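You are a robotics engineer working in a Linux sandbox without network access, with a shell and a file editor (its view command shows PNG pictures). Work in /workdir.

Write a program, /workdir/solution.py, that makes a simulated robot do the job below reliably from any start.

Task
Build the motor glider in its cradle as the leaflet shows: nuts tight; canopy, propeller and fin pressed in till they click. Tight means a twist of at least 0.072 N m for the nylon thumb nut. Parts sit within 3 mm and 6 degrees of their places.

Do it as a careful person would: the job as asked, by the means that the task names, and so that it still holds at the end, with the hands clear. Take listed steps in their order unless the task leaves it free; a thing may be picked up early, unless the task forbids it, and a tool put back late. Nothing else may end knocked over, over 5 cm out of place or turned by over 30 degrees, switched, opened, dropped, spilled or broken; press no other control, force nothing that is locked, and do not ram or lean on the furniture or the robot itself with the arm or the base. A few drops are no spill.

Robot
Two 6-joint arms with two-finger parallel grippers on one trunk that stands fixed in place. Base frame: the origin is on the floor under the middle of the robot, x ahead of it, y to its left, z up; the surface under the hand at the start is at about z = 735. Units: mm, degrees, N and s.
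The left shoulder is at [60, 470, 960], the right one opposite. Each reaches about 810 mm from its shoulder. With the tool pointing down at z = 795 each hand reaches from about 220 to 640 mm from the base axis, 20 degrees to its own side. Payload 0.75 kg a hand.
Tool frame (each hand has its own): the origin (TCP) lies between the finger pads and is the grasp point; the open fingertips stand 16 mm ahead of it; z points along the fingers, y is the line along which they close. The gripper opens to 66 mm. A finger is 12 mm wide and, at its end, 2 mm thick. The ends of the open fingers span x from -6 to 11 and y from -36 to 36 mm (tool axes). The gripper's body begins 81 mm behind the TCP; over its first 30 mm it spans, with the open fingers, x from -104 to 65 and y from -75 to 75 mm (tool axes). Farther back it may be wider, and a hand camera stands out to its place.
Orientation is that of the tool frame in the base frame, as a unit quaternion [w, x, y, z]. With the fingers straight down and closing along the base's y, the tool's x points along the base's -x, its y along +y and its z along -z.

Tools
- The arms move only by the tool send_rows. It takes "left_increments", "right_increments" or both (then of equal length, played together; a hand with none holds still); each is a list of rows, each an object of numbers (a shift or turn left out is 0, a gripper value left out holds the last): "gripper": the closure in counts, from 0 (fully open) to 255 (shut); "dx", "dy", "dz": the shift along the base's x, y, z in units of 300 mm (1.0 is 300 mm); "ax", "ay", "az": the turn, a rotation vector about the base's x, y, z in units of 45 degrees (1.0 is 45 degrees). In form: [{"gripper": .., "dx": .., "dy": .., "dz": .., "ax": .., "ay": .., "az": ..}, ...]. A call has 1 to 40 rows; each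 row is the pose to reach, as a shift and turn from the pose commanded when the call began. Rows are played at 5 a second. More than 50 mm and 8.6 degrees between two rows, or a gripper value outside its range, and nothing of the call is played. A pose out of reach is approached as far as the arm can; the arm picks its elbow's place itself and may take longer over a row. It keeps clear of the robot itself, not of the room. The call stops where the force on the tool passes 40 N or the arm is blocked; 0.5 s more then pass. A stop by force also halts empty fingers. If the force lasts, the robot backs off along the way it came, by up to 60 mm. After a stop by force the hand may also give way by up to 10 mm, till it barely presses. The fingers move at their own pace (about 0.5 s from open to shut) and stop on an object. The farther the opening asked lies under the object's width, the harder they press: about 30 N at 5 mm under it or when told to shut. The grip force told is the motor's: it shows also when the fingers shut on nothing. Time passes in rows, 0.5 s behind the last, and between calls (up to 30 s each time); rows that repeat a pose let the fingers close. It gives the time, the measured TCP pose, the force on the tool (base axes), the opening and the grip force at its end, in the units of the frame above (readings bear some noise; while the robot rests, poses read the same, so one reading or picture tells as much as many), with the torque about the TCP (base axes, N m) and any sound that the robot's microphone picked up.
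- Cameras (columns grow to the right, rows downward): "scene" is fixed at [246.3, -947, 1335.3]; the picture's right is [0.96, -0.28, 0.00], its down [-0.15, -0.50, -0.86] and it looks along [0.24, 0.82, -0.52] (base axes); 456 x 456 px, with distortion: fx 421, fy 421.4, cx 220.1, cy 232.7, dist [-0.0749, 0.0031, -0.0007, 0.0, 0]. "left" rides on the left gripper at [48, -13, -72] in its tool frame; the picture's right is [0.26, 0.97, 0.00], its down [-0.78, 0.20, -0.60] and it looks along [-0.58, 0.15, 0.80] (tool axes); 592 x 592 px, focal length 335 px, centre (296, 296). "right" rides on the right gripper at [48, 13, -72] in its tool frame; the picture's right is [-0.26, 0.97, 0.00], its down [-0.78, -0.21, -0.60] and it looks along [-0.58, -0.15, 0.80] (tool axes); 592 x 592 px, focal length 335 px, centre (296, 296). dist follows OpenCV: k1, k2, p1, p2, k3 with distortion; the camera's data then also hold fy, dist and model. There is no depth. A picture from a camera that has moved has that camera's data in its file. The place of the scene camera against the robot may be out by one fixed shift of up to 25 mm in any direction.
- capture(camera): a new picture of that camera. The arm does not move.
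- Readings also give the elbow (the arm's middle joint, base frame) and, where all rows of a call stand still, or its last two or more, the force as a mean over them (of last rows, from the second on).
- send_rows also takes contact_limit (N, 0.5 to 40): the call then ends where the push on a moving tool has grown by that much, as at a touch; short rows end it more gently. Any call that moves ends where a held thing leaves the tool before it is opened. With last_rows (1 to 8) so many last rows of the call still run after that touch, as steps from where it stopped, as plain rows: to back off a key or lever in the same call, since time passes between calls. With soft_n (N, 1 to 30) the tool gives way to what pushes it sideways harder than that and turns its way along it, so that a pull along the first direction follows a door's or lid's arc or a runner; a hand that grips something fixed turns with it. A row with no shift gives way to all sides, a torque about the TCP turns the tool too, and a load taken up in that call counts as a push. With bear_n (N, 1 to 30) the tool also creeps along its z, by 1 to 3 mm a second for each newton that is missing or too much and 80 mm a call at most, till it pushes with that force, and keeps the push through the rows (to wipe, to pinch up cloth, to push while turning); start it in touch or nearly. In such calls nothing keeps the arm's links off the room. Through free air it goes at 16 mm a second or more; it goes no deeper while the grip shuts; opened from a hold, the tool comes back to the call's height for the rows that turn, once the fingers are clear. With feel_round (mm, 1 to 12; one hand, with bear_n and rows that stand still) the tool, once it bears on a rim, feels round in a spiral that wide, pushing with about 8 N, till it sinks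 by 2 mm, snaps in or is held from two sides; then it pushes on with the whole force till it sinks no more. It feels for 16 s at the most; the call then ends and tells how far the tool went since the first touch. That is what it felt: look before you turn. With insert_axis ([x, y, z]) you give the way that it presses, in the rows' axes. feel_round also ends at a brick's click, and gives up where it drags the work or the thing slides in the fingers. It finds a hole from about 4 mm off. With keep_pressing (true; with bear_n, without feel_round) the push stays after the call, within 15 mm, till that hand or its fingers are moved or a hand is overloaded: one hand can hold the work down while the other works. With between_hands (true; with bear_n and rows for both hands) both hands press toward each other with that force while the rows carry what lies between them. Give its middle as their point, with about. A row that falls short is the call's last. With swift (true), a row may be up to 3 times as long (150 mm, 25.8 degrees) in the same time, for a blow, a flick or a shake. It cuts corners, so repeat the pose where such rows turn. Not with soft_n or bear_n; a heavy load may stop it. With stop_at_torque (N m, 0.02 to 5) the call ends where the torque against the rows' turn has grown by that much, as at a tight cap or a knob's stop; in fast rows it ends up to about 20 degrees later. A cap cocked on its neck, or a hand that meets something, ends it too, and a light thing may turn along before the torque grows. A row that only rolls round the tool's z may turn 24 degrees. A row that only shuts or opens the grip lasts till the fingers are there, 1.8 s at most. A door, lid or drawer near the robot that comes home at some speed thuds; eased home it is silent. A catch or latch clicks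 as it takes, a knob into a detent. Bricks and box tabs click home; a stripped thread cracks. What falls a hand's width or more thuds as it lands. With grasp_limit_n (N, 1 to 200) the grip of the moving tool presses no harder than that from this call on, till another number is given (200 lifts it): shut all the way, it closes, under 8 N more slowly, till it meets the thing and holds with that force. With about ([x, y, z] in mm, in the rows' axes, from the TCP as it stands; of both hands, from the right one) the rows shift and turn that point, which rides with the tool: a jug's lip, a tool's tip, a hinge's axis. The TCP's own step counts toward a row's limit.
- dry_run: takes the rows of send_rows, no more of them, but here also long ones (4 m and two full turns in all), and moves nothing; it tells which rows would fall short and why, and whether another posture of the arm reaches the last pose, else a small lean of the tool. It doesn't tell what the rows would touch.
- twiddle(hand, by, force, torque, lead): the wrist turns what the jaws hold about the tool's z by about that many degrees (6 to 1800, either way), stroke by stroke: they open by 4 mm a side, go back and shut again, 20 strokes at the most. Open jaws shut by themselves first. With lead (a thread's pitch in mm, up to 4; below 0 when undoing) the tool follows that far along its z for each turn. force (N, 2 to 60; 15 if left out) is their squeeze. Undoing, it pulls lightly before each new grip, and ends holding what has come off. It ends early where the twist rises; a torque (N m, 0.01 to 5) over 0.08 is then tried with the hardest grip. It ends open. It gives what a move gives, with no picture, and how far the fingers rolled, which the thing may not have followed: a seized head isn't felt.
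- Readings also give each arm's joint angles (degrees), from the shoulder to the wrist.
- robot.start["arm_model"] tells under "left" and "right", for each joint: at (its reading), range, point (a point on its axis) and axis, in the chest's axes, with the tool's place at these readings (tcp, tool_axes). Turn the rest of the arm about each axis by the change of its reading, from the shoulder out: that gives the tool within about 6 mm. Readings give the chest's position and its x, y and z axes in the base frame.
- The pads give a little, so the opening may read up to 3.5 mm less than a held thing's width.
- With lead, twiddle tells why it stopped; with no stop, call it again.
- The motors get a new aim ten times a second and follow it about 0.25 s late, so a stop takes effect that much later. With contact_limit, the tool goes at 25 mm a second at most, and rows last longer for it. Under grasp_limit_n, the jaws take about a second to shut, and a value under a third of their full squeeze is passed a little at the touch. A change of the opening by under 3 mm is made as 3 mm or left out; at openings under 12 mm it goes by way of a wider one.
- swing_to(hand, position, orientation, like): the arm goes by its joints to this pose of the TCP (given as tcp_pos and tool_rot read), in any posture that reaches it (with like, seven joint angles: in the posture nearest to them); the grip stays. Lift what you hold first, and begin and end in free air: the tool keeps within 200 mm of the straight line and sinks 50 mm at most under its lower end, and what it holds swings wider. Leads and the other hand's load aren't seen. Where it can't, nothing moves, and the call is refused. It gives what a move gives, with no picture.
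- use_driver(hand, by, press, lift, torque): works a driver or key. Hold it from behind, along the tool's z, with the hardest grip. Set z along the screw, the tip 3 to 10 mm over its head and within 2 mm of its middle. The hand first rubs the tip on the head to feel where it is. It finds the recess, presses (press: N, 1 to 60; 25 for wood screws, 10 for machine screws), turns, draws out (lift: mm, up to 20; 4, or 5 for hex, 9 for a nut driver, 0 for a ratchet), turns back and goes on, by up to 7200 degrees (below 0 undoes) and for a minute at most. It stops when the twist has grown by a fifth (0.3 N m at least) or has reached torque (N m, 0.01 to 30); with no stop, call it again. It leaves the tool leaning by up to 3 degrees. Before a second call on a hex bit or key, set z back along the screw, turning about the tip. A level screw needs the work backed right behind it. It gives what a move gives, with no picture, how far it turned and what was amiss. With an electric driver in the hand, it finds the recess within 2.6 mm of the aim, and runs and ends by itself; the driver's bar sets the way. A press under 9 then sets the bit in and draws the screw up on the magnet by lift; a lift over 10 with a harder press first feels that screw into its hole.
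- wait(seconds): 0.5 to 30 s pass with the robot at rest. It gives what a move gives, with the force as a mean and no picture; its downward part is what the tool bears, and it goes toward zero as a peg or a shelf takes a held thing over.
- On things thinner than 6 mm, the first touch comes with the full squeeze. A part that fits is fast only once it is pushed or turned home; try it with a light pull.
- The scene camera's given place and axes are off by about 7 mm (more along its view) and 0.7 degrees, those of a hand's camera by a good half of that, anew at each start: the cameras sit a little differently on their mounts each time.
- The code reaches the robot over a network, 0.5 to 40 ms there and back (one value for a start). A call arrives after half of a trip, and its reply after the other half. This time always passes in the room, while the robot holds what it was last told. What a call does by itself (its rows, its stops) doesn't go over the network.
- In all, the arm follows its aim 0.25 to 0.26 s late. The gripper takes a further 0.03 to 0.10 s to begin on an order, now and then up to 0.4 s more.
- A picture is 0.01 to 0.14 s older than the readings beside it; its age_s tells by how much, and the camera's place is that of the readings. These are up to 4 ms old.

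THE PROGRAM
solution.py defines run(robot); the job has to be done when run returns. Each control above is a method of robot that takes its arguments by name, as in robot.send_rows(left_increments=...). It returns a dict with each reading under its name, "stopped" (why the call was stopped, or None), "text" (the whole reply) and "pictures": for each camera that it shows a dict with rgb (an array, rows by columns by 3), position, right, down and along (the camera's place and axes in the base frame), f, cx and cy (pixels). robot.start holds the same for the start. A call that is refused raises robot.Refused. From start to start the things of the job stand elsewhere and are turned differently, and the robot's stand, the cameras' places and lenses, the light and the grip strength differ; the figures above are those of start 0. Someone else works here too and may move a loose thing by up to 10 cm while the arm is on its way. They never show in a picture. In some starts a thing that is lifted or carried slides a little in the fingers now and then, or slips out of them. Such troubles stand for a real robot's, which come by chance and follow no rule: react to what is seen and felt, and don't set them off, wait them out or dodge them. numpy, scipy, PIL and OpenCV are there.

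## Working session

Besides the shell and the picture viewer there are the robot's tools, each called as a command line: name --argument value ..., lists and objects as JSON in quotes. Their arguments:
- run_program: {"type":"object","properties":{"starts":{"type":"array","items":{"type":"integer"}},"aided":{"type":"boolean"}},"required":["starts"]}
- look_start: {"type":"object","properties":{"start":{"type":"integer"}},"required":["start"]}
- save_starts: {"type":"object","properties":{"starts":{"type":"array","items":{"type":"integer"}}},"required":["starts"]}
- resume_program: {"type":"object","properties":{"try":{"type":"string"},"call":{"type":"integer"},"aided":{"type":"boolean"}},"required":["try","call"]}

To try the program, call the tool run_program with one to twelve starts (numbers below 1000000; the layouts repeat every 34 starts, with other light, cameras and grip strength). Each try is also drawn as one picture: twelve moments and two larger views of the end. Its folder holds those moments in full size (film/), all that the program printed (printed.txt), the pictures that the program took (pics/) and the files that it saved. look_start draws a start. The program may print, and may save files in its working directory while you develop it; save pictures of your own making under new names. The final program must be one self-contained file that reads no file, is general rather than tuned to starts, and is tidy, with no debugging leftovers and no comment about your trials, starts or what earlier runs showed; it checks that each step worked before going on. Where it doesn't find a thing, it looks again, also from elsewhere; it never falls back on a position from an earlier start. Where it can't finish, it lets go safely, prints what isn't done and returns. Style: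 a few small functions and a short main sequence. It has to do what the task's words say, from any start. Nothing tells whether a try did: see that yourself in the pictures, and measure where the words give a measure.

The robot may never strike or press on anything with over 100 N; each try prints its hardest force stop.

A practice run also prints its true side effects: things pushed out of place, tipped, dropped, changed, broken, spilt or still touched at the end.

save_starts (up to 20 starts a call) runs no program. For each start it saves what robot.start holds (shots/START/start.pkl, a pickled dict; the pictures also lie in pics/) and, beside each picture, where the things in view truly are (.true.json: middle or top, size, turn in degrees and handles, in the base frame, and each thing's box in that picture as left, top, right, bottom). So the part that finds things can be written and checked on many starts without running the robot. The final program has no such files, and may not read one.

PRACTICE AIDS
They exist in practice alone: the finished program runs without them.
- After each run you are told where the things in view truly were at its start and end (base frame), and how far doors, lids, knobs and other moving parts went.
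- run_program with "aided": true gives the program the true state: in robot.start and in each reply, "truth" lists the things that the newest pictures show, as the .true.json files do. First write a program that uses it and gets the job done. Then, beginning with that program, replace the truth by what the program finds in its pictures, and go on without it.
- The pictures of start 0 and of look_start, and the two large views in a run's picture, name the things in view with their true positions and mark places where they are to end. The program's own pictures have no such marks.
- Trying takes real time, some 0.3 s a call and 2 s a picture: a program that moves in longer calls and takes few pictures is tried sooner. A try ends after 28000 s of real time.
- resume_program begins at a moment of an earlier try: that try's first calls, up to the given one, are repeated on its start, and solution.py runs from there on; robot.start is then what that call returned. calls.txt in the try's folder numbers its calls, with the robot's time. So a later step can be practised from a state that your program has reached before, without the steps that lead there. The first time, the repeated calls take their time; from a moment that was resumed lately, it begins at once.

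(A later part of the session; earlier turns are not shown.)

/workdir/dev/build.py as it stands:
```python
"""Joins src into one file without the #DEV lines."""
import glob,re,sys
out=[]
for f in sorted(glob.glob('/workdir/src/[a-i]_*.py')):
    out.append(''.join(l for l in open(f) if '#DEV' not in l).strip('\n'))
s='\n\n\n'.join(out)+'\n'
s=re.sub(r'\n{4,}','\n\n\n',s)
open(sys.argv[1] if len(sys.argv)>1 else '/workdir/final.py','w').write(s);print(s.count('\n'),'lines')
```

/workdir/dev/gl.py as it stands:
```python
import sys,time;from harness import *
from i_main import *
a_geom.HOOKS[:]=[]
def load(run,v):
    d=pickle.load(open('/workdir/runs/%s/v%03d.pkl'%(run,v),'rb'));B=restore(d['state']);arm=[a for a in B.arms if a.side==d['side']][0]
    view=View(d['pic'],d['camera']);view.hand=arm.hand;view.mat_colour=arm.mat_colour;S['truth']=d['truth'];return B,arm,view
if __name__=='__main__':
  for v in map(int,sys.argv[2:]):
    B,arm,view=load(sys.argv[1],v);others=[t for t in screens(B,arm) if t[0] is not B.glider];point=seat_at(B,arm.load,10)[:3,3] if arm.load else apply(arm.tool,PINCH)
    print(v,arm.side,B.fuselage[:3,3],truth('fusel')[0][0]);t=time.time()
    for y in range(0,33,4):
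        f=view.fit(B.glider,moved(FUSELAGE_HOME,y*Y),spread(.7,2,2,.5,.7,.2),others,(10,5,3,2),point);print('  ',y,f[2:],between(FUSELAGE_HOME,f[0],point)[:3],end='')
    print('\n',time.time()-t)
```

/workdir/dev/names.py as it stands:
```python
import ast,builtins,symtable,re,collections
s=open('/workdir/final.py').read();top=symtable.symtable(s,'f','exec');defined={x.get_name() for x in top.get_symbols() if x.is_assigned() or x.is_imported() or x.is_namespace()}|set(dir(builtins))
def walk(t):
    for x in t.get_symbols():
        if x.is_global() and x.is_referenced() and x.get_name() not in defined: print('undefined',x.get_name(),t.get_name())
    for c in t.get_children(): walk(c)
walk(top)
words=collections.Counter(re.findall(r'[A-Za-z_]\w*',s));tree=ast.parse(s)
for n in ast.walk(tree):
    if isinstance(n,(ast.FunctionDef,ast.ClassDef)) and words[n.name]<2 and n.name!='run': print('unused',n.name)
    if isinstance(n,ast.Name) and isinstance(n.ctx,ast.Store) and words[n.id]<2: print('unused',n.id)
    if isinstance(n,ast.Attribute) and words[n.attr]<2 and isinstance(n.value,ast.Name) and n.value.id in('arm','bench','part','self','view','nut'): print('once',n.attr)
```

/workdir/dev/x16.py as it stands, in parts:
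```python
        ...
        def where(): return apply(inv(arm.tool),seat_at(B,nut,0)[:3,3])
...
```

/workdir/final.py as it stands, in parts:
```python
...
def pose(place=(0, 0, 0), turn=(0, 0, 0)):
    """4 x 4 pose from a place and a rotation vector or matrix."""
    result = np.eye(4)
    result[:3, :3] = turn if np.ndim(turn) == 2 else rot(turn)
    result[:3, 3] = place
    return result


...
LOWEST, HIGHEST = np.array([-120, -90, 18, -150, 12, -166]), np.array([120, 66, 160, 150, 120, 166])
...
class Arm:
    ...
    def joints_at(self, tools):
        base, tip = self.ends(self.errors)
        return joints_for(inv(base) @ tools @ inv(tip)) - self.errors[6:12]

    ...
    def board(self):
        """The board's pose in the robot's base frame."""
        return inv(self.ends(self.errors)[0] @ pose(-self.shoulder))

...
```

```bash
cd /workdir; cat src/e_kit.py; sed -n 1,120p src/d_arm.py
```

```text
from d_arm import *  #DEV


# ---------------------------------------------------------------- the parts and how to hold them

LEANS = range(-55, 56, 5)
SKEWS = list(itertools.product((0, -15, 15, -30, 30), (0, -12, 12)))
# Ranges of the logarithms of red to green, of green and of blue to green, each less that of the board's mat.
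HUES = dict(yellow=((0.1, -1.2, -3), (0.72, 2, -0.72)), black=((0, -3, -0.4), (0.5, -0.45, 0.04)), blue=((-1, -3, 0.06), (0.25, 0.3, 1)),
            smoke=((-0.2, -3, -0.09), (0.24, -0.55, 0.2)), red=((0.75, -2, -0.45), (2, 0, 0)), orange=((0.54, -1.2, -1.05), (1.15, 0.3, -0.44)),
            white=((0.15, -0.7, -0.45), (0.55, 2, -0.1)), dark=((-0.2, -3, -0.4), (0.5, -0.55, 0.2)))
# Each part's colour, and that of its tips beyond some distance from its middle.
COLOURS = dict(battery=['yellow'], receiver=['black'], servo=['blue'], canopy=['smoke'], fin=['red'], nut=['orange'],
               propeller=['white', 'dark', 13.5], tailplane=['white', 'red', 62], wing=['white', 'red', 172])


def has_hue(tones, colour):
    low, high = HUES[colour]
    ratios = tones - tones[..., 1:2] * (1, 0, 1)
    return np.all((ratios > low) & (ratios < high), -1)


def coats(shape, colour, tips=None, reach=np.inf):
    """Points on a part's surface, with their normals, by colour."""
    points = shape.scatter(0.1)
    out = np.abs(points[:, 0]) / reach
    return {'dark' if colour in ('black', 'smoke') else colour: points[out < 1.06], **({tips: points[out > 0.94]} if tips else {})}


def askew(tools, swing, tilt):
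    """Tool poses swung about the upright and tilted sideways; a loose part lines up with the fingers as they shut."""
    result = pose(turn=swing * Z) @ tools @ moved(pose(), (0, 0, 0, tilt, 0, 0), PINCH)
    result[..., :3, 3] += (tools - result)[..., :3, :] @ np.r_[PINCH, 1]
    return result


def pinches(point, axis, width, leans, cost=0.0):
    """Tool poses in a part's frame that close along an axis on a point, each with the width held and a cost."""
    result = []
    for lean, across in itertools.product(leans, (axis, -axis)):
        along = rot(lean * axis) @ (X if axis[2] else -Z)
        turn = np.c_[np.cross(across, along), across, along]
        result.append((pose(point - turn @ PINCH, turn), width, cost))
    return result


def top_pinches(point, axis, width, cost=0.0):
    """Grips on what a box shows above its pocket; the more the hand leans, the higher its tips have to be."""
    return [grip for lean in LEANS for grip in pinches(point + 3 * abs(np.sin(np.radians(lean))) * Z, axis, width, [lean], cost)]


def middle_pinches(size):
    return [grip for axis, width in zip((X, Y, Z), size) for grip in pinches(size[2] / 2 * Z, axis, width, range(0, 360, 15), 1)]


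def box_pinches(size):
    return top_pinches(12.5 * Z, X, size[0]) + top_pinches(12.5 * Z, Y, size[1], 0.3) + middle_pinches(size)


def servo_pinches(horn):
    grips = top_pinches((0, 5, 13), X, 11) + top_pinches((0, 7.5, 13), X, 11, 0.5) + top_pinches(13.5 * Z, Y, 22) + middle_pinches((11, 22, 20))
    return [(hold, width, cost) for hold, width, cost in grips if horn.distance(apply(hold, hand_cloud(width)[0])).min() > 2.5]


def rests(shape):
    """The poses in which a shape lies on a level top at the origin, the upright one first."""
    planes, result = ConvexHull(shape.points).equations, []
    heights = -(planes[:, :3] @ shape.middle + planes[:, 3])
    for down in (-Z, X, -X, Y, -Y, Z):
        best = np.argmin(heights + 1000 * (planes[:, :3] @ down < 0.95))
        axis = np.cross(planes[best, :3], -Z)
        turn = rot(angle(planes[best, :3], -Z) * (unit(axis) if norm(axis) > 1e-6 else Y))
        result.append(pose(heights[best] * Z - turn @ shape.middle, turn))
    return result


def spun(count, axis=Z, about=(0, 0, 0)):
    """The turns about an axis that leave a part looking the same."""
    return np.array([moved(pose(), np.r_[0, 0, 0, turn * axis], about) for turn in np.arange(count) * 360 / count])


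class Part:
    """A piece of the kit. Its seat is in the fuselage's frame; it goes in against its way, and over its depth.

    After that it may have a thread to go down. Its crown is where a fingertip can press it home. Of its rests it can be
    put down on the steady ones. Foam gives under the fingers. Its twins are turns that make no difference, and its flips
    those that only its label tells apart. Its bias is how far off the camera sees it in the hand, in the tool's axes.
    """

    def __init__(self, name, shape, seat, depth, grips, crown=None, twins=spun(1), home=None, steady=(0, 1, 2), way=Z, thread=0,
                 flips=1, bias=0 * X, clicks=False, foam=False, drops=False):
        self.name, self.shape, self.seat, self.depth, self.way, self.thread, self.clicks = name, shape, pose(seat), depth, way, thread, clicks
        self.grips, self.widths, self.costs = map(np.array, zip(*grips))
        self.rests, self.cloud, self.twins, self.flips = rests(shape), shape.cloud(6), twins, spun(flips, X, shape.middle)
        self.steady = [self.rests[index] for index in steady]
        self.colour, self.coats = COLOURS[name][0], coats(shape, *COLOURS[name])
        self.vivid = self.colour in ('yellow', 'blue', 'orange')
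        self.crown, self.home, self.bias, self.foam, self.drops = crown, home, bias, foam, drops
        self.frame, self.source, self.lost_at, self.grip, self.tries = home, home, None, 0, 0
        self.clicked = self.done = self.stuck = self.fast = self.upset = False

    def lose(self, place, upset=False):
        """Forgets where the part is; if it was upset, it may lie any way up."""
        self.frame, self.lost_at, self.upset, self.fast = None, place, self.upset or upset, False

    def shun(self):
        """Makes the grip last tried, and those like it, less likely to be chosen again."""
        self.costs = self.costs + 2 * (np.einsum('ijk,jk->i', self.grips[:, :3, :3], self.grips[self.grip, :3, :3]) > 2.93)


def propeller_pinches():
    """Grips on its spinner; with the hand turned the second way, the camera sees the blades edge-on."""
    grips = pinches((0, 17, -1), X, 26, range(-55, -14, 5))
    return [(hold, width, 2.5 * (index % 2)) for index, (hold, width, _) in enumerate(grips)]


def tailplane_pinches():
    """Grips on its edges: deep ones for its holder, and shallow ones for when it lies on something."""
    grips = [grip for height, cost in ((-1, 0), (1.3, 1), (2.4, 2)) for grip in pinches(height * Z, Y, 59.3, range(-15, 16, 5), cost)]
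    return grips + [grip for lean in range(-45, 46, 5) if abs(lean) > 15 for grip in pinches((1.3 + abs(lean) / 16) * Z, Y, 59.3, [lean], 3)]


def fin_pinches():
    """Grips on its faces and, for when it lies flat, on its edges."""
    grips, across = pinches((0, -3, 32), X, 5, LEANS), rot(16.7 * X) @ Y
    for side, lean in itertools.product((-1, 1), range(0, 56, 5)):
        grips += pinches(((lean / 16 - 1.2) * -side, -13.2, 49.5), across, 43.5, [side * lean + 90 * (1 - side)], 3)
    return grips


def kit():
    """The parts in the leaflet's order."""
    battery, receiver, servo = Shape([Solid(bevelled(16, 44, 20, 1.5), YELLOW)]), Shape([Solid(bevelled(14, 22, 20, 1.5), DARK)]), servo_shape()
    parts = [Part('battery', battery, (0, 136, 54), 10, box_pinches((16, 44, 20)), 20 * Z, spun(2), flips=2),
             Part('receiver', receiver, (0, 96, 54), 10, box_pinches((14, 22, 20)), 20 * Z, spun(2), flips=4)]
    parts += [Part('servo', servo, (0, y, 54), 10, servo_pinches(servo.solids[2]), (0, -5, 25.7)) for y in (-39, -71)]
    grips = [grip for y, z in ((0, 6), (-18, 6), (16, 6), (-34, 6), (28, 5), (8, 11), (-25, 11))
             for grip in pinches((0, y, z), X, 42, LEANS, abs(y) / 12 + (z - 6) / 3)]
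    parts.append(Part('canopy', canopy_shape(), (0, 123.3, DECK), 16, grips, (0, -5, 25.3), clicks=True))
    parts.append(Part('propeller', propeller_shape(), (0, 200, 56), 12, propeller_pinches(), None, spun(2, Y),
                      pose((2, 370, 21), 8.5 * Y), [0], way=Y, clicks=True))
    parts.append(Part('tailplane', tailplane_shape(), (0, -176, DECK), 4, tailplane_pinches(), (6, 0, 5), spun(2, Y, 2.5 * Z),
                      pose((20, -285, 10)), [0], foam=True, drops=True))
    parts.append(Part('fin', fin_shape(), (0, -176, 53), 16, fin_pinches(), home=pose((100, -385, 0)), steady=(1, 2),
                      bias=(0.35, 0.6, 0), clicks=True, foam=True))
    grips = [grip for lean in range(-10, 31, 5) for grip in pinches((0, -33, 3.4 + abs(lean - 9) / 14), X, 32, [lean])]
    parts.append(Part('wing', WING, (0, 28, 80), 20, grips, 9 * Z, home=WING_HOME, steady=[0], foam=True))
    grips = pinches(7.5 * Z, Y, 15.5, range(-135, 136, 5)) + pinches(6 * Z, Z, 12, range(0, 360, 15), 1)
    return parts + [Part('nut', nut_shape(), (0, y, 89), 7, grips, twins=spun(24), thread=4) for y in STUDS]
from c_view import *  #DEV


# ---------------------------------------------------------------- the arms

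UPPER_ARM, FOREARM, HAND = np.array([59.55, 0.0, 300.0]), 300.0, 199.8
LOWEST, HIGHEST = np.array([-120, -90, 18, -150, 12, -166]), np.array([120, 66, 160, 150, 120, 166])
STICTION = np.array([0.23, 0.42, 0.3, 0.07, 0.07, 0.07])
STIFFNESS = np.radians([43, 265, 227, 78, 37, 10.4]) * 1000
SCATTER = spread(0.8, 0.8, 0.8, 0.25, 0.25, 0.25)
ERROR_DOUBT = spread(40, 40, 8, 0.7, 0.7, 0.7, 0.7, 0.7, 0.7, 3, 3, 3, 1, 1, 1, 0.4, 0.4, 0.4, *np.sqrt(np.diag(SCATTER)))


def tool_for(joints):
    """The tool's pose, from the shoulder."""
    upper = rot(joints[0] * Z) @ rot(joints[1] * Y)
    fore = upper @ rot(joints[2] * Y)
    hand = fore @ rot(joints[3] * Z) @ rot(joints[4] * Y) @ rot(joints[5] * Z)
    return pose(upper @ UPPER_ARM + FOREARM * fore[:, 2] + HAND * hand[:, 2], hand)


def joints_for(tools):
    """Joint angles for one or many tool poses; out of reach the arm is stretched toward them."""
    wrist = tools[..., :3, 3] - HAND * tools[..., :3, 2]
    (x, y, z), far, upper, crook = np.moveaxis(wrist, -1, 0), norm(wrist, axis=-1), norm(UPPER_ARM), np.arctan2(*UPPER_ARM[::2])
    waist = np.arctan2(y, x)
    shoulder = np.arctan2(np.hypot(x, y), z) - np.arccos(np.clip((far ** 2 + upper ** 2 - FOREARM ** 2) / (2 * upper * far), -1, 1)) - crook
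    elbow = np.arccos(np.clip((far ** 2 - upper ** 2 - FOREARM ** 2) / (2 * upper * FOREARM), -1, 1)) + crook
    (cw, cp), (sw, sp) = np.cos([waist, shoulder + elbow])[..., None], np.sin([waist, shoulder + elbow])[..., None]
    out, side, up = cw * tools[..., 0, :3] + sw * tools[..., 1, :3], cw * tools[..., 1, :3] - sw * tools[..., 0, :3], tools[..., 2, :3]
    down, along = cp * out - sp * up, sp * out + cp * up
    return np.degrees(np.stack([waist, shoulder, elbow, np.arctan2(side[..., 2], down[..., 2]), np.arccos(np.clip(along[..., 2], -1, 1)),
                                np.arctan2(along[..., 1], -along[..., 0])], -1))


def strain(joints, slack=0):
    """How awkward a posture is: it grows near the joints' ends and as the arm stretches, and is inf out of reach."""
    spare = np.minimum(joints - LOWEST, HIGHEST - joints).min(-1) + slack
    return np.where(spare > 0, 8 / (np.abs(spare) + 4) + (np.maximum(52 - joints[..., 2], 0) / 12) ** 2, np.inf)


def slopes(function, values, about=None):
    """How the pose that a function gives changes with each of its values."""
    here = function(values)
    return np.array([between(here, function(values + step), about) for step in 0.01 * np.eye(len(values))]).T / 0.01


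def subdivided(path, shift=32.0, turn=7.0):
    """A path of joint angles in steps that move the tool by no more than these."""
    result = []
    for start, end in zip(path, path[1:]):
        tools = [tool_for(joints) for joints in np.linspace(start, end, 7)]
        steps = np.array([between(a, b) for a, b in zip(tools, tools[1:])])
        count = 6 * max(norm(steps[:, :3], axis=1).max() / shift, norm(steps[:, 3:], axis=1).max() / turn)
        result += list(np.linspace(start, end, int(count) + 2)[1:])
    return np.array(result)


def as_rows(steps):
    return [dict(zip(('dx', 'dy', 'dz', 'ax', 'ay', 'az'), step)) for step in (np.array(steps) / (300, 300, 300, 45, 45, 45)).tolist()]


def camera_of(picture):
    return pose(picture['position'], np.array([picture['right'], picture['down'], picture['along']]).T)


class Arm:
    """One arm with its hand and camera. It learns how its readings differ from where the hand truly is."""

    def __init__(self, robot, side, sounds):
        self.robot, self.side, self.sounds = robot, side, sounds
        self.shoulder = np.add(robot.start['chest position'], robot.start['arm_model'][side]['point'][1])
        self.rest = np.array([-8 if side == 'left' else 8, -8, 95, 0, 85, 0])
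        self.errors, self.error_doubt = np.zeros(24), ERROR_DOUBT.copy()
        self.read(robot.start)
        self.mount = self.nominal_mount = inv(tool_for(self.joints)) @ pose(-self.shoulder) @ camera_of(robot.start['pictures'][side])
        self.finger_views, self.looked_from, self.mounted, self.located = [], self.joints, False, False
        self.load = self.hold = self.aim = self.mat_colour = None

    def read(self, reply):
        w, *axis = reply[self.side + '_tool_rot']
        turn = 2 * np.degrees(np.arctan2(norm(axis), w)) * unit(np.array(axis))
        self.joints = joints_for(pose(reply[self.side + '_tcp_pos'] - self.shoulder, turn))
        self.gap, self.squeeze = reply[self.side + '_finger_gap'], reply[self.side + '_grip_force']
        self.force, self.clicked = np.array(reply[self.side + '_wrist_force']), self.listen(reply) > 0
        self.moment = np.array(reply[self.side + '_moment'])  #DEV
        return reply

    def listen(self, reply):
        """Notes how many more parts were heard to snap in than to pop out."""
        heard = str(reply.get('heard'))
        clicks = len(re.findall('snap|click', heard)) - heard.count('pop')
        if clicks:
            self.sounds[reply['time']] = clicks
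        return clicks

    def ends(self, errors):
        """What the errors put before and behind the chain of joints; the last six hold only near the present posture."""
        tip = errors[12:18] + errors[18:]
        return pose(self.shoulder - (520, 0, 747) + errors[:3], errors[3:6]), pose(tip[:3], tip[3:])

    def tool_at(self, joints, errors=None):
        errors = self.errors if errors is None else errors
        base, tip = self.ends(errors)
        return base @ tool_for(joints + errors[6:12]) @ tip

    def joints_at(self, tools):
        base, tip = self.ends(self.errors)
        return joints_for(inv(base) @ tools @ inv(tip)) - self.errors[6:12]

    @property
    def tool(self):
        return self.tool_at(self.joints)

    @property
    def hand(self):
        return fingers(self.gap), self.tool

    def cloud(self, gap):
        """Points over the hand and what it holds, in the tool's frame."""
```

```bash
cd /workdir/dev; cat > t28.py <<'E'
from gl import *
B,arm,view=load('059_start310',157)
p=B.parts[-1];p.frame=pose((382.48,308.59,-12))
L=B.arms[0];print('board',L.board[:3,3], L.errors[:12])
t=p.frame@p.twins[:,None]@p.grips
lean=np.degrees(np.arccos(np.clip(-t[...,2,2],-1,1)))
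j=L.joints_at(t)
ok=(lean<56)
sp=np.minimum(j-LOWEST,HIGHEST-j).min(-1)
idx=np.argsort(-np.where(ok,sp,-999),None)[:6]
for a,b in zip(*np.unravel_index(idx,sp.shape)): print(lean[a,b],t[a,b,2,0],j[a,b],L.joints_at(pose(15*Z)@t[a,b]))
E
python t28.py; cd ..; grep -E 'TROUBLE|CHECKPOINT|PLAN' runs/059_start308/log.txt | head -80
```

```text
board [418.01 -12.9  749.63] [97.31  9.13 -2.02 -0.21  0.38  0.72  0.62 -0.39 -0.3  -4.6  -2.17 -0.4 ]
54.99999999999999 0.8191520442889918 [ -13.59   76.55   34.8    -3.82   16.25 -169.62] [ -13.6    74.13   36.8    -3.56   16.67 -169.89]
54.99999999999999 0.8191520442889918 [ -13.59   76.55   34.8    -3.82   16.25 -169.62] [ -13.6    74.13   36.8    -3.56   16.67 -169.89]
54.99999999999999 -0.8191520442889918 [-13.55  77.68  31.1   -2.89  19.07   9.41] [-13.55  75.18  33.25  -2.72  19.41   9.24]
54.99999999999999 -0.8191520442889918 [-13.55  77.68  31.1   -2.89  19.07   9.41] [-13.55  75.18  33.25  -2.72  19.41   9.24]
0.0 0.0 [-13.93  78.85  11.53   4.76  92.12 -87.19] [-13.94  77.72  11.53   4.76  93.25 -87.19]
0.0 0.0 [-13.93  78.85  11.53   4.76  92.12 -87.19] [-13.94  77.72  11.53   4.76  93.25 -87.19]
43 80s v13 CHECKPOINT pulled 43
71 164s v26 CHECKPOINT found 71
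74 172s v27 PLAN battery left 23 True 0.02 0.05 [ 15.87 136.1 54.01]
89 202s v32 CHECKPOINT over0 89
96 210s v34 CHECKPOINT done0 96
96 210s v34 PLAN receiver left 21 True 5.00 5.02 [15.58 96.26 54.35]
111 239s v39 CHECKPOINT over1 111
122 259s v43 CHECKPOINT over1 122
129 268s v45 CHECKPOINT done1 129
129 268s v45 PLAN servo right 63 True 0.01 0.18 [ 14.62 -34.17 54.18]
146 307s v50 CHECKPOINT over2 146
153 316s v52 CHECKPOINT done2 153
153 316s v52 PLAN servo right 72 False 27.57 25.00 [ 5. -390. 0.]
175 365s v56 PLAN servo right 63 True 0.00 0.07 [ 15.17 -66.2 53.96]
192 405s v61 CHECKPOINT over3 192
199 414s v63 CHECKPOINT done3 199
199 414s v63 PLAN canopy left 23 True 0.07 0.39 [ 14.69 127.79 64.02]
218 460s v68 CHECKPOINT over4 218
226 470s v69 CHECKPOINT done4 226
226 470s v69 PLAN nut right 55 True 0.01 0.00 [ -40. -390. 0.]
245 510s v73 PLAN propeller left 16 True 17.19 15.03 [ 14.37 204.42 56.17]
266 551s v79 CHECKPOINT over5 266
278 568s v80 CHECKPOINT done5 278
278 568s v80 PLAN tailplane right 6 True 0.00 0.00 [ 15. -176. 68.]
290 591s v83 TROUBLE install stopped in row 13 (right hand): the held thing left the tool; the commanded pose is now the measured one
300 615s v86 PLAN tailplane right 34 True 0.92 0.28 [ 16.55 -176.31 68.19]
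313 643s v90 TROUBLE install the tailplane does not come free
330 678s v93 TROUBLE install the tailplane does not sit right
340 701s v96 PLAN tailplane right 34 True 0.80 0.19 [ 14.51 -176.51 68.15]
352 724s v100 TROUBLE install the tailplane does not come free
369 760s v103 TROUBLE install the tailplane does not sit right
379 783s v106 PLAN tailplane right 34 True 1.18 0.19 [ 13.49 -176.39 68.08]
391 807s v110 TROUBLE install the tailplane does not come free
408 842s v113 TROUBLE install the tailplane does not sit right
418 865s v116 PLAN tailplane right 20 True 1.48 0.10 [ 12.96 -176.45 68. ]
431 892s v120 TROUBLE install the tailplane does not come free
461 942s v126 TROUBLE install the tailplane does not sit right
471 966s v129 PLAN tailplane right 34 True 1.10 0.18 [ 13.56 -176.29 68.04]
488 999s v135 CHECKPOINT over6 488
497 1028s v136 CHECKPOINT done6 497
511 1052s v139 PLAN fin right 22 True 0.00 0.09 [ 14.85 -176.48 52.99]
527 1086s v144 CHECKPOINT over7 527
534 1096s v145 CHECKPOINT done7 534
534 1096s v145 PLAN wing right 4 True 0.00 0.76 [15.33 27.31 83.06]
549 1128s v150 CHECKPOINT over8 549
559 1142s v153 CHECKPOINT done8 559
559 1142s v153 PLAN nut right 58 True 10.00 10.21 [15.1 49.23 89.34]
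576 1178s v158 CHECKPOINT over9 576
581 1185s v160 CHECKPOINT on9 581
620 1357s v163 CHECKPOINT done9 620
620 1357s v163 PLAN nut left 45 True 24.98 24.62 [16.49 4.34 88.76]
635 1389s v168 CHECKPOINT over10 635
640 1396s v170 CHECKPOINT on10 640
699 1640s v174 CHECKPOINT done10 699
```

```bash
cd /workdir; python - <<'E'
import pickle,glob
s=pickle.load(open(sorted(glob.glob('shots/*/start.pkl'))[0],'rb'))
print(s['arm_model']['left']['range'], s['arm_model']['left']['at'])
E
awk '$1>=286 && $1<=497' runs/059_start308/log.txt | grep -vE ' (try|hint|hunt|look|rehearsed|arrived|sync) ' | cut -c1-220 | head -90; cd dev; python sv.py 059_start308 s400 86 88 89 90 92 100 
```

```text
[[-175.0, 175.0], [-104.0, 70.0], [0.0, 0.0], [2.0, 178.0], [-175.0, 175.0], [-105.0, 126.0], [-175.0, 175.0]] [53.46, 24.01, 0.0, 67.12, -0.04, 90.13, 53.16]
286 583s v82 gripped 48.20 4.70 59.30 [ 0.28 -0.34 0.07] [0.4 0.7 2.6]
287 583s v83 load tailplane [(336, 341)] [ 0.08 -0.43 0.9 -0.26 -0.27 0.16]
287 583s v83 lift [0. 0. 0.] 27
290 591s v83 !! stopped in row 13 (right hand): the held thing left the tool; the commanded pose is now the measured one {}
290 591s v83 TROUBLE install stopped in row 13 (right hand): the held thing left the tool; the commanded pose is now the measured one
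295 602s v84 glider [(211, 226)] [ 0.56 -0.32 0.04 -0.04 -0.27 0.28]
298 610s v85 measure tailplane [(0, 108), (6, 99)] [12.71 5.93 -0.43 0.05 17.91 -0.19]
300 615s v86 measure tailplane [(0, 165), (2, 171)] [ -3.24 -11.22 -0.01 -0.02 -7.94 -0.92]
300 615s v86 hunted tailplane 1.27 [ 16.89 -131.79 63.08] [-0. 0.02 1. ]
300 615s v86 PLAN tailplane right 34 True 0.92 0.28 [ 16.55 -176.31 68.19]
302 621s v87 measure tailplane [(298, 306)] [ 0.13 0.46 0.01 -1.08 0.05 -0.03]
305 628s v88 measure tailplane [(335, 348)] [ 0.04 -0.14 -0.04 -0.16 -0.07 0.03]
309 638s v88 gripped 49.20 5.20 59.30 [ 0.11 -2.15 -1.02] [-0.1 -0.9 1.9]
310 638s v89 load tailplane [(263, 338)] [ 0.41 -0.91 2.52 -2.24 -0.41 -4.92]
310 638s v89 lift [0. 0. 0.] 32
312 640s v90 along [-2.53 -1.33 22.76] (11, 104) (76, 82) [-2.8 0.56 21.71 -3.46 0.67 -0.29]
313 643s v90 !!  {'heard': 'pop'}
313 643s v90 TROUBLE install the tailplane does not come free
314 646s v90 !!  {'heard': 'snap'}
319 657s v91 glider [(215, 222)] [-0.26 -0.41 0.07 -0.02 -0.15 -0.07]
326 674s v92 tamp 4 [-1.18 -1.92 -3.9 ] [0.1 0.1 0.4]
330 678s v93 glider [(61, 61)] [-0.46 -0.83 0.01 -0. -0. -0.03]
330 678s v93 seated tailplane (46, 321) (265, 280) [-2.81 45.47 0.58 0.55 0.27 2.25]
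330 678s v93 TROUBLE install the tailplane does not sit right
335 688s v94 glider [(215, 224)] [-0.23 -0.51 0.12 -0.01 -0.19 -0.07]
338 696s v95 measure tailplane [(1, 109), (6, 99)] [13.05 4.86 -0.26 -0.03 17.2 -1.65]
340 701s v96 measure tailplane [(0, 161), (2, 153)] [ 4.09 -10.23 0.02 0.11 11.99 -1.84]
340 701s v96 hunted tailplane 1.25 [ 13.82 -133.01 61.8 ] [-0. 0.01 1. ]
340 701s v96 PLAN tailplane right 34 True 0.80 0.19 [ 14.51 -176.51 68.15]
342 707s v97 measure tailplane [(292, 303)] [ 0.41 0.45 0.01 -0.99 0.01 -0.08]
345 715s v98 measure tailplane [(331, 345)] [-0.01 -0.08 -0.12 -0.08 -0.1 0.05]
348 720s v98 gripped 49.20 6.30 59.30 [ 0.24 -2.14 -1.35] [-1.1 -0.5 1.5]
349 720s v99 load tailplane [(314, 338)] [-1.2 -0.52 1.5 -0.4 -0.36 0.12]
349 720s v99 lift [0. 0. 0.] 27
351 722s v100 along [-3.02 -1.32 15.74] (25, 77) (68, 70) [-4.02 -1.52 13.88 -0.33 -3.19 0.52]
352 724s v100 TROUBLE install the tailplane does not come free
358 739s v101 glider [(213, 222)] [-0.22 -0.49 0.09 0. -0.1 -0.36]
365 756s v102 tamp 4 [-0.67 -0.33 -3.4 ] [ 0.3 -0.3 0.1]
369 760s v103 glider [(62, 62)] [-1.45 -0.72 -0.06 0.01 0.05 -0.16]
369 760s v103 seated tailplane (49, 292) (273, 287) [-5.49 45.25 0.59 0.48 0.25 4.64]
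369 760s v103 TROUBLE install the tailplane does not sit right
374 770s v104 glider [(216, 224)] [-0.26 -0.4 0.11 0.01 -0.19 -0.34]
377 778s v105 measure tailplane [(1, 110), (6, 99)] [12.71 6.7 -0.4 -0.05 17.49 -1.01]
379 783s v106 measure tailplane [(0, 160), (1, 162)] [ 6.88 -9.83 -0.01 -0.14 -7.92 -2.35]
379 783s v106 hunted tailplane 1.21 [ 13.51 -134.14 56.46] [-0. 0.02 1. ]
379 783s v106 PLAN tailplane right 34 True 1.18 0.19 [ 13.49 -176.39 68.08]
381 789s v107 measure tailplane [(296, 305)] [ 0.73 0.79 -0.39 -1.52 0.11 -0.04]
384 796s v108 measure tailplane [(330, 343)] [-0.1 -0.2 0.04 -0.05 -0.14 0.02]
387 803s v108 gripped 47.00 4.50 59.30 [ 0. -2.64 -1.69] [ 0.4 -0.9 2.1]
388 803s v109 load tailplane [(322, 333)] [-0.74 -0.43 0.89 -1.2 -0.04 0.04]
388 803s v109 lift [0. 0. 0.] 27
390 804s v110 along [-2.52 -1.53 16.25] (9, 74) (61, 67) [-3.02 -2.17 14.2 -0.02 -3.13 0.96]
391 807s v110 TROUBLE install the tailplane does not come free
397 821s v111 glider [(216, 219)] [-0.33 -0.43 0.05 0.01 -0.15 -0.43]
404 838s v112 tamp 4 [-1.03 -1.75 -3.32] [0.6 0.1 0.4]
408 842s v113 glider [(61, 61)] [-1.98 -0.72 -0.11 0.01 0.16 -0.19]
408 842s v113 seated tailplane (47, 318) (267, 281) [-8.32 44.72 0.57 0.46 0.17 7.34]
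408 842s v113 TROUBLE install the tailplane does not sit right
413 852s v114 glider [(216, 223)] [-0.47 -0.46 0.04 0.01 -0.1 -0.43]
416 860s v115 measure tailplane [(0, 110), (7, 100)] [12.92 4.6 -0.2 0.1 16.96 -2. ]
418 865s v116 measure tailplane [(0, 161), (1, 167)] [ 7.53 -13.63 -0.12 -0.51 -15.69 -5.22]
418 865s v116 hunted tailplane 1.27 [ 10.87 -133.73 60.71] [-0. 0.03 1. ]
418 865s v116 PLAN tailplane right 20 True 1.48 0.10 [ 12.96 -176.45 68. ]
420 871s v117 measure tailplane [(296, 307)] [ 0.32 0.36 -0.69 -1.75 -0.09 -0.14]
423 878s v118 measure tailplane [(332, 347)] [ 0.03 -0.15 0.02 -0.12 -0.08 0.02]
427 888s v118 gripped 46.30 5.30 59.30 [ 0.68 -3.03 -0.82] [-0.9 -0.3 3.1]
428 888s v119 load tailplane [(327, 334)] [ 0.18 -0.42 0.73 -0.75 -0.2 0.03]
428 888s v119 lift [0. 0. 0.] 27
430 890s v120 along [-1.4 -0.87 17.15] (13, 81) (71, 74) [-2.58 -0.95 16.16 -1.31 -2.03 0.55]
431 892s v120 !!  {'heard': 'pop'}
431 892s v120 TROUBLE install the tailplane does not come free
436 902s v121 glider [(105, 112)] [ 0.8 -0.25 0.1 0.02 -0.24 -0.17]
436 902s v121 seated canopy (75, 78) (78, 83) [ 0.02 -0.31 0.31 -0.2 -0.33 -0.63]
442 914s v122 tamp 4.00 [ 0.18 0.05 -0.66] [ 1.3 -1.5 10.9]
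443 915s v122 tamp 6.50 [-0.2 0.11 -0.68] [ 0.3 1. 10.5]
444 916s v122 !!  {'heard': 'snap'}
444 916s v122 tamp 9.00 [-0.2 -0.28 -1.98] [ 1. -1.2 11.9]
448 920s v123 glider [(170, 190)] [ 0.63 -0.39 0.19 0.03 0.31 -0.17]
448 920s v123 seated canopy (151, 162) (155, 161) [-0.35 0.47 0.4 -0.76 0.86 -0.32]
450 921s v124 glider [(210, 222)] [-0.2 -0.22 0.08 0.01 -0.12 -0.31]
457 939s v125 tamp 4 [-0.31 -0.26 -3.58] [0.1 0.2 0.6]
461 942s v126 glider [(65, 65)] [-1.37 -0.7 -0.06 0.01 0.1 -0.16]
461 942s v126 seated tailplane (48, 318) (265, 282) [-12.92 43.31 0.81 0.58 0.29 10.83]
461 942s v126 TROUBLE install the tailplane does not sit right
466 953s v127 glider [(211, 224)] [-0.27 -0.29 0.08 0.01 -0.18 -0.32]
469 960s v128 measure tailplane [(0, 110), (7, 94)] [12.75 8.23 -0.26 0.4 17.75 -0.36]
471 966s v129 measure tailplane [(0, 164), (0, 165)] [0. 0. 0. 0. 0. 0.]
471 966s v129 hunted tailplane 1.22 [ 10.37 -132.14 58.54] [-0. 0.02 1. ]
471 966s v129 PLAN tailplane right 34 True 1.10 0.18 [ 13.56 -176.29 68.04]
473 971s v130 measure tailplane [(293, 304)] [ 0.5 0.48 -0.1 -1.27 -0.16 -0.08]
```

View /workdir/pics/m.png

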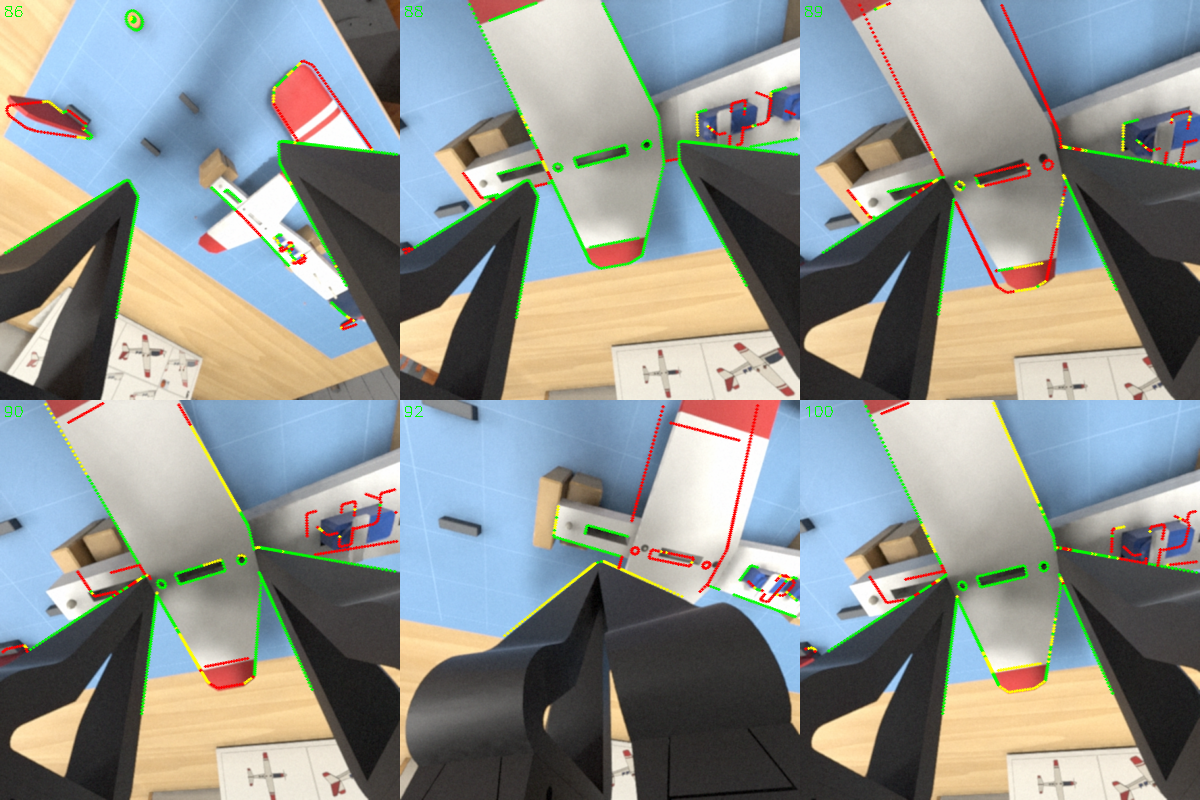

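```bash
cd /workdir; python dev/build.py; python dev/names.py; python dev/build.py /workdir/solution.py; wc solution.py; grep -nE "DEV|note\(|pickle|open\(|HOOKS|traceback" solution.py; python -c "import solution; print(solution.run)"; sed -n 1,40p solution.py
```

```text
2513 lines
2513 lines
  2513  17196 132492 solution.py
<function run at 0x7fb3e925af20>
"""Builds the motor glider in its cradle.

All places are in the board's frame: the origin is the middle of the board's top, x points away from the robot, y toward
the glider's nose and z up. Units are mm, degrees and N. The hand cameras find their own place from the board's grid,
which calibrates each arm as it works; parts are measured by fitting their outlines to the pictures.
"""
import collections
import contextlib
import functools
import itertools
import re

import cv2
import numpy as np
from numpy.linalg import inv, norm
from scipy.spatial import ConvexHull
from scipy.spatial.transform import Rotation

X, Y, Z = np.eye(3)


class Trouble(Exception):
    """A step did not work out."""


# ---------------------------------------------------------------- geometry

def rot(vector):
    """Rotation matrix of a rotation vector in degrees."""
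    return cv2.Rodrigues(np.radians(np.asarray(vector, float)))[0]


def rotvec(matrix):
    return np.degrees(cv2.Rodrigues(np.ascontiguousarray(matrix[:3, :3]))[0].ravel())


def pose(place=(0, 0, 0), turn=(0, 0, 0)):
    """4 x 4 pose from a place and a rotation vector or matrix."""
    result = np.eye(4)
    result[:3, :3] = turn if np.ndim(turn) == 2 else rot(turn)
```

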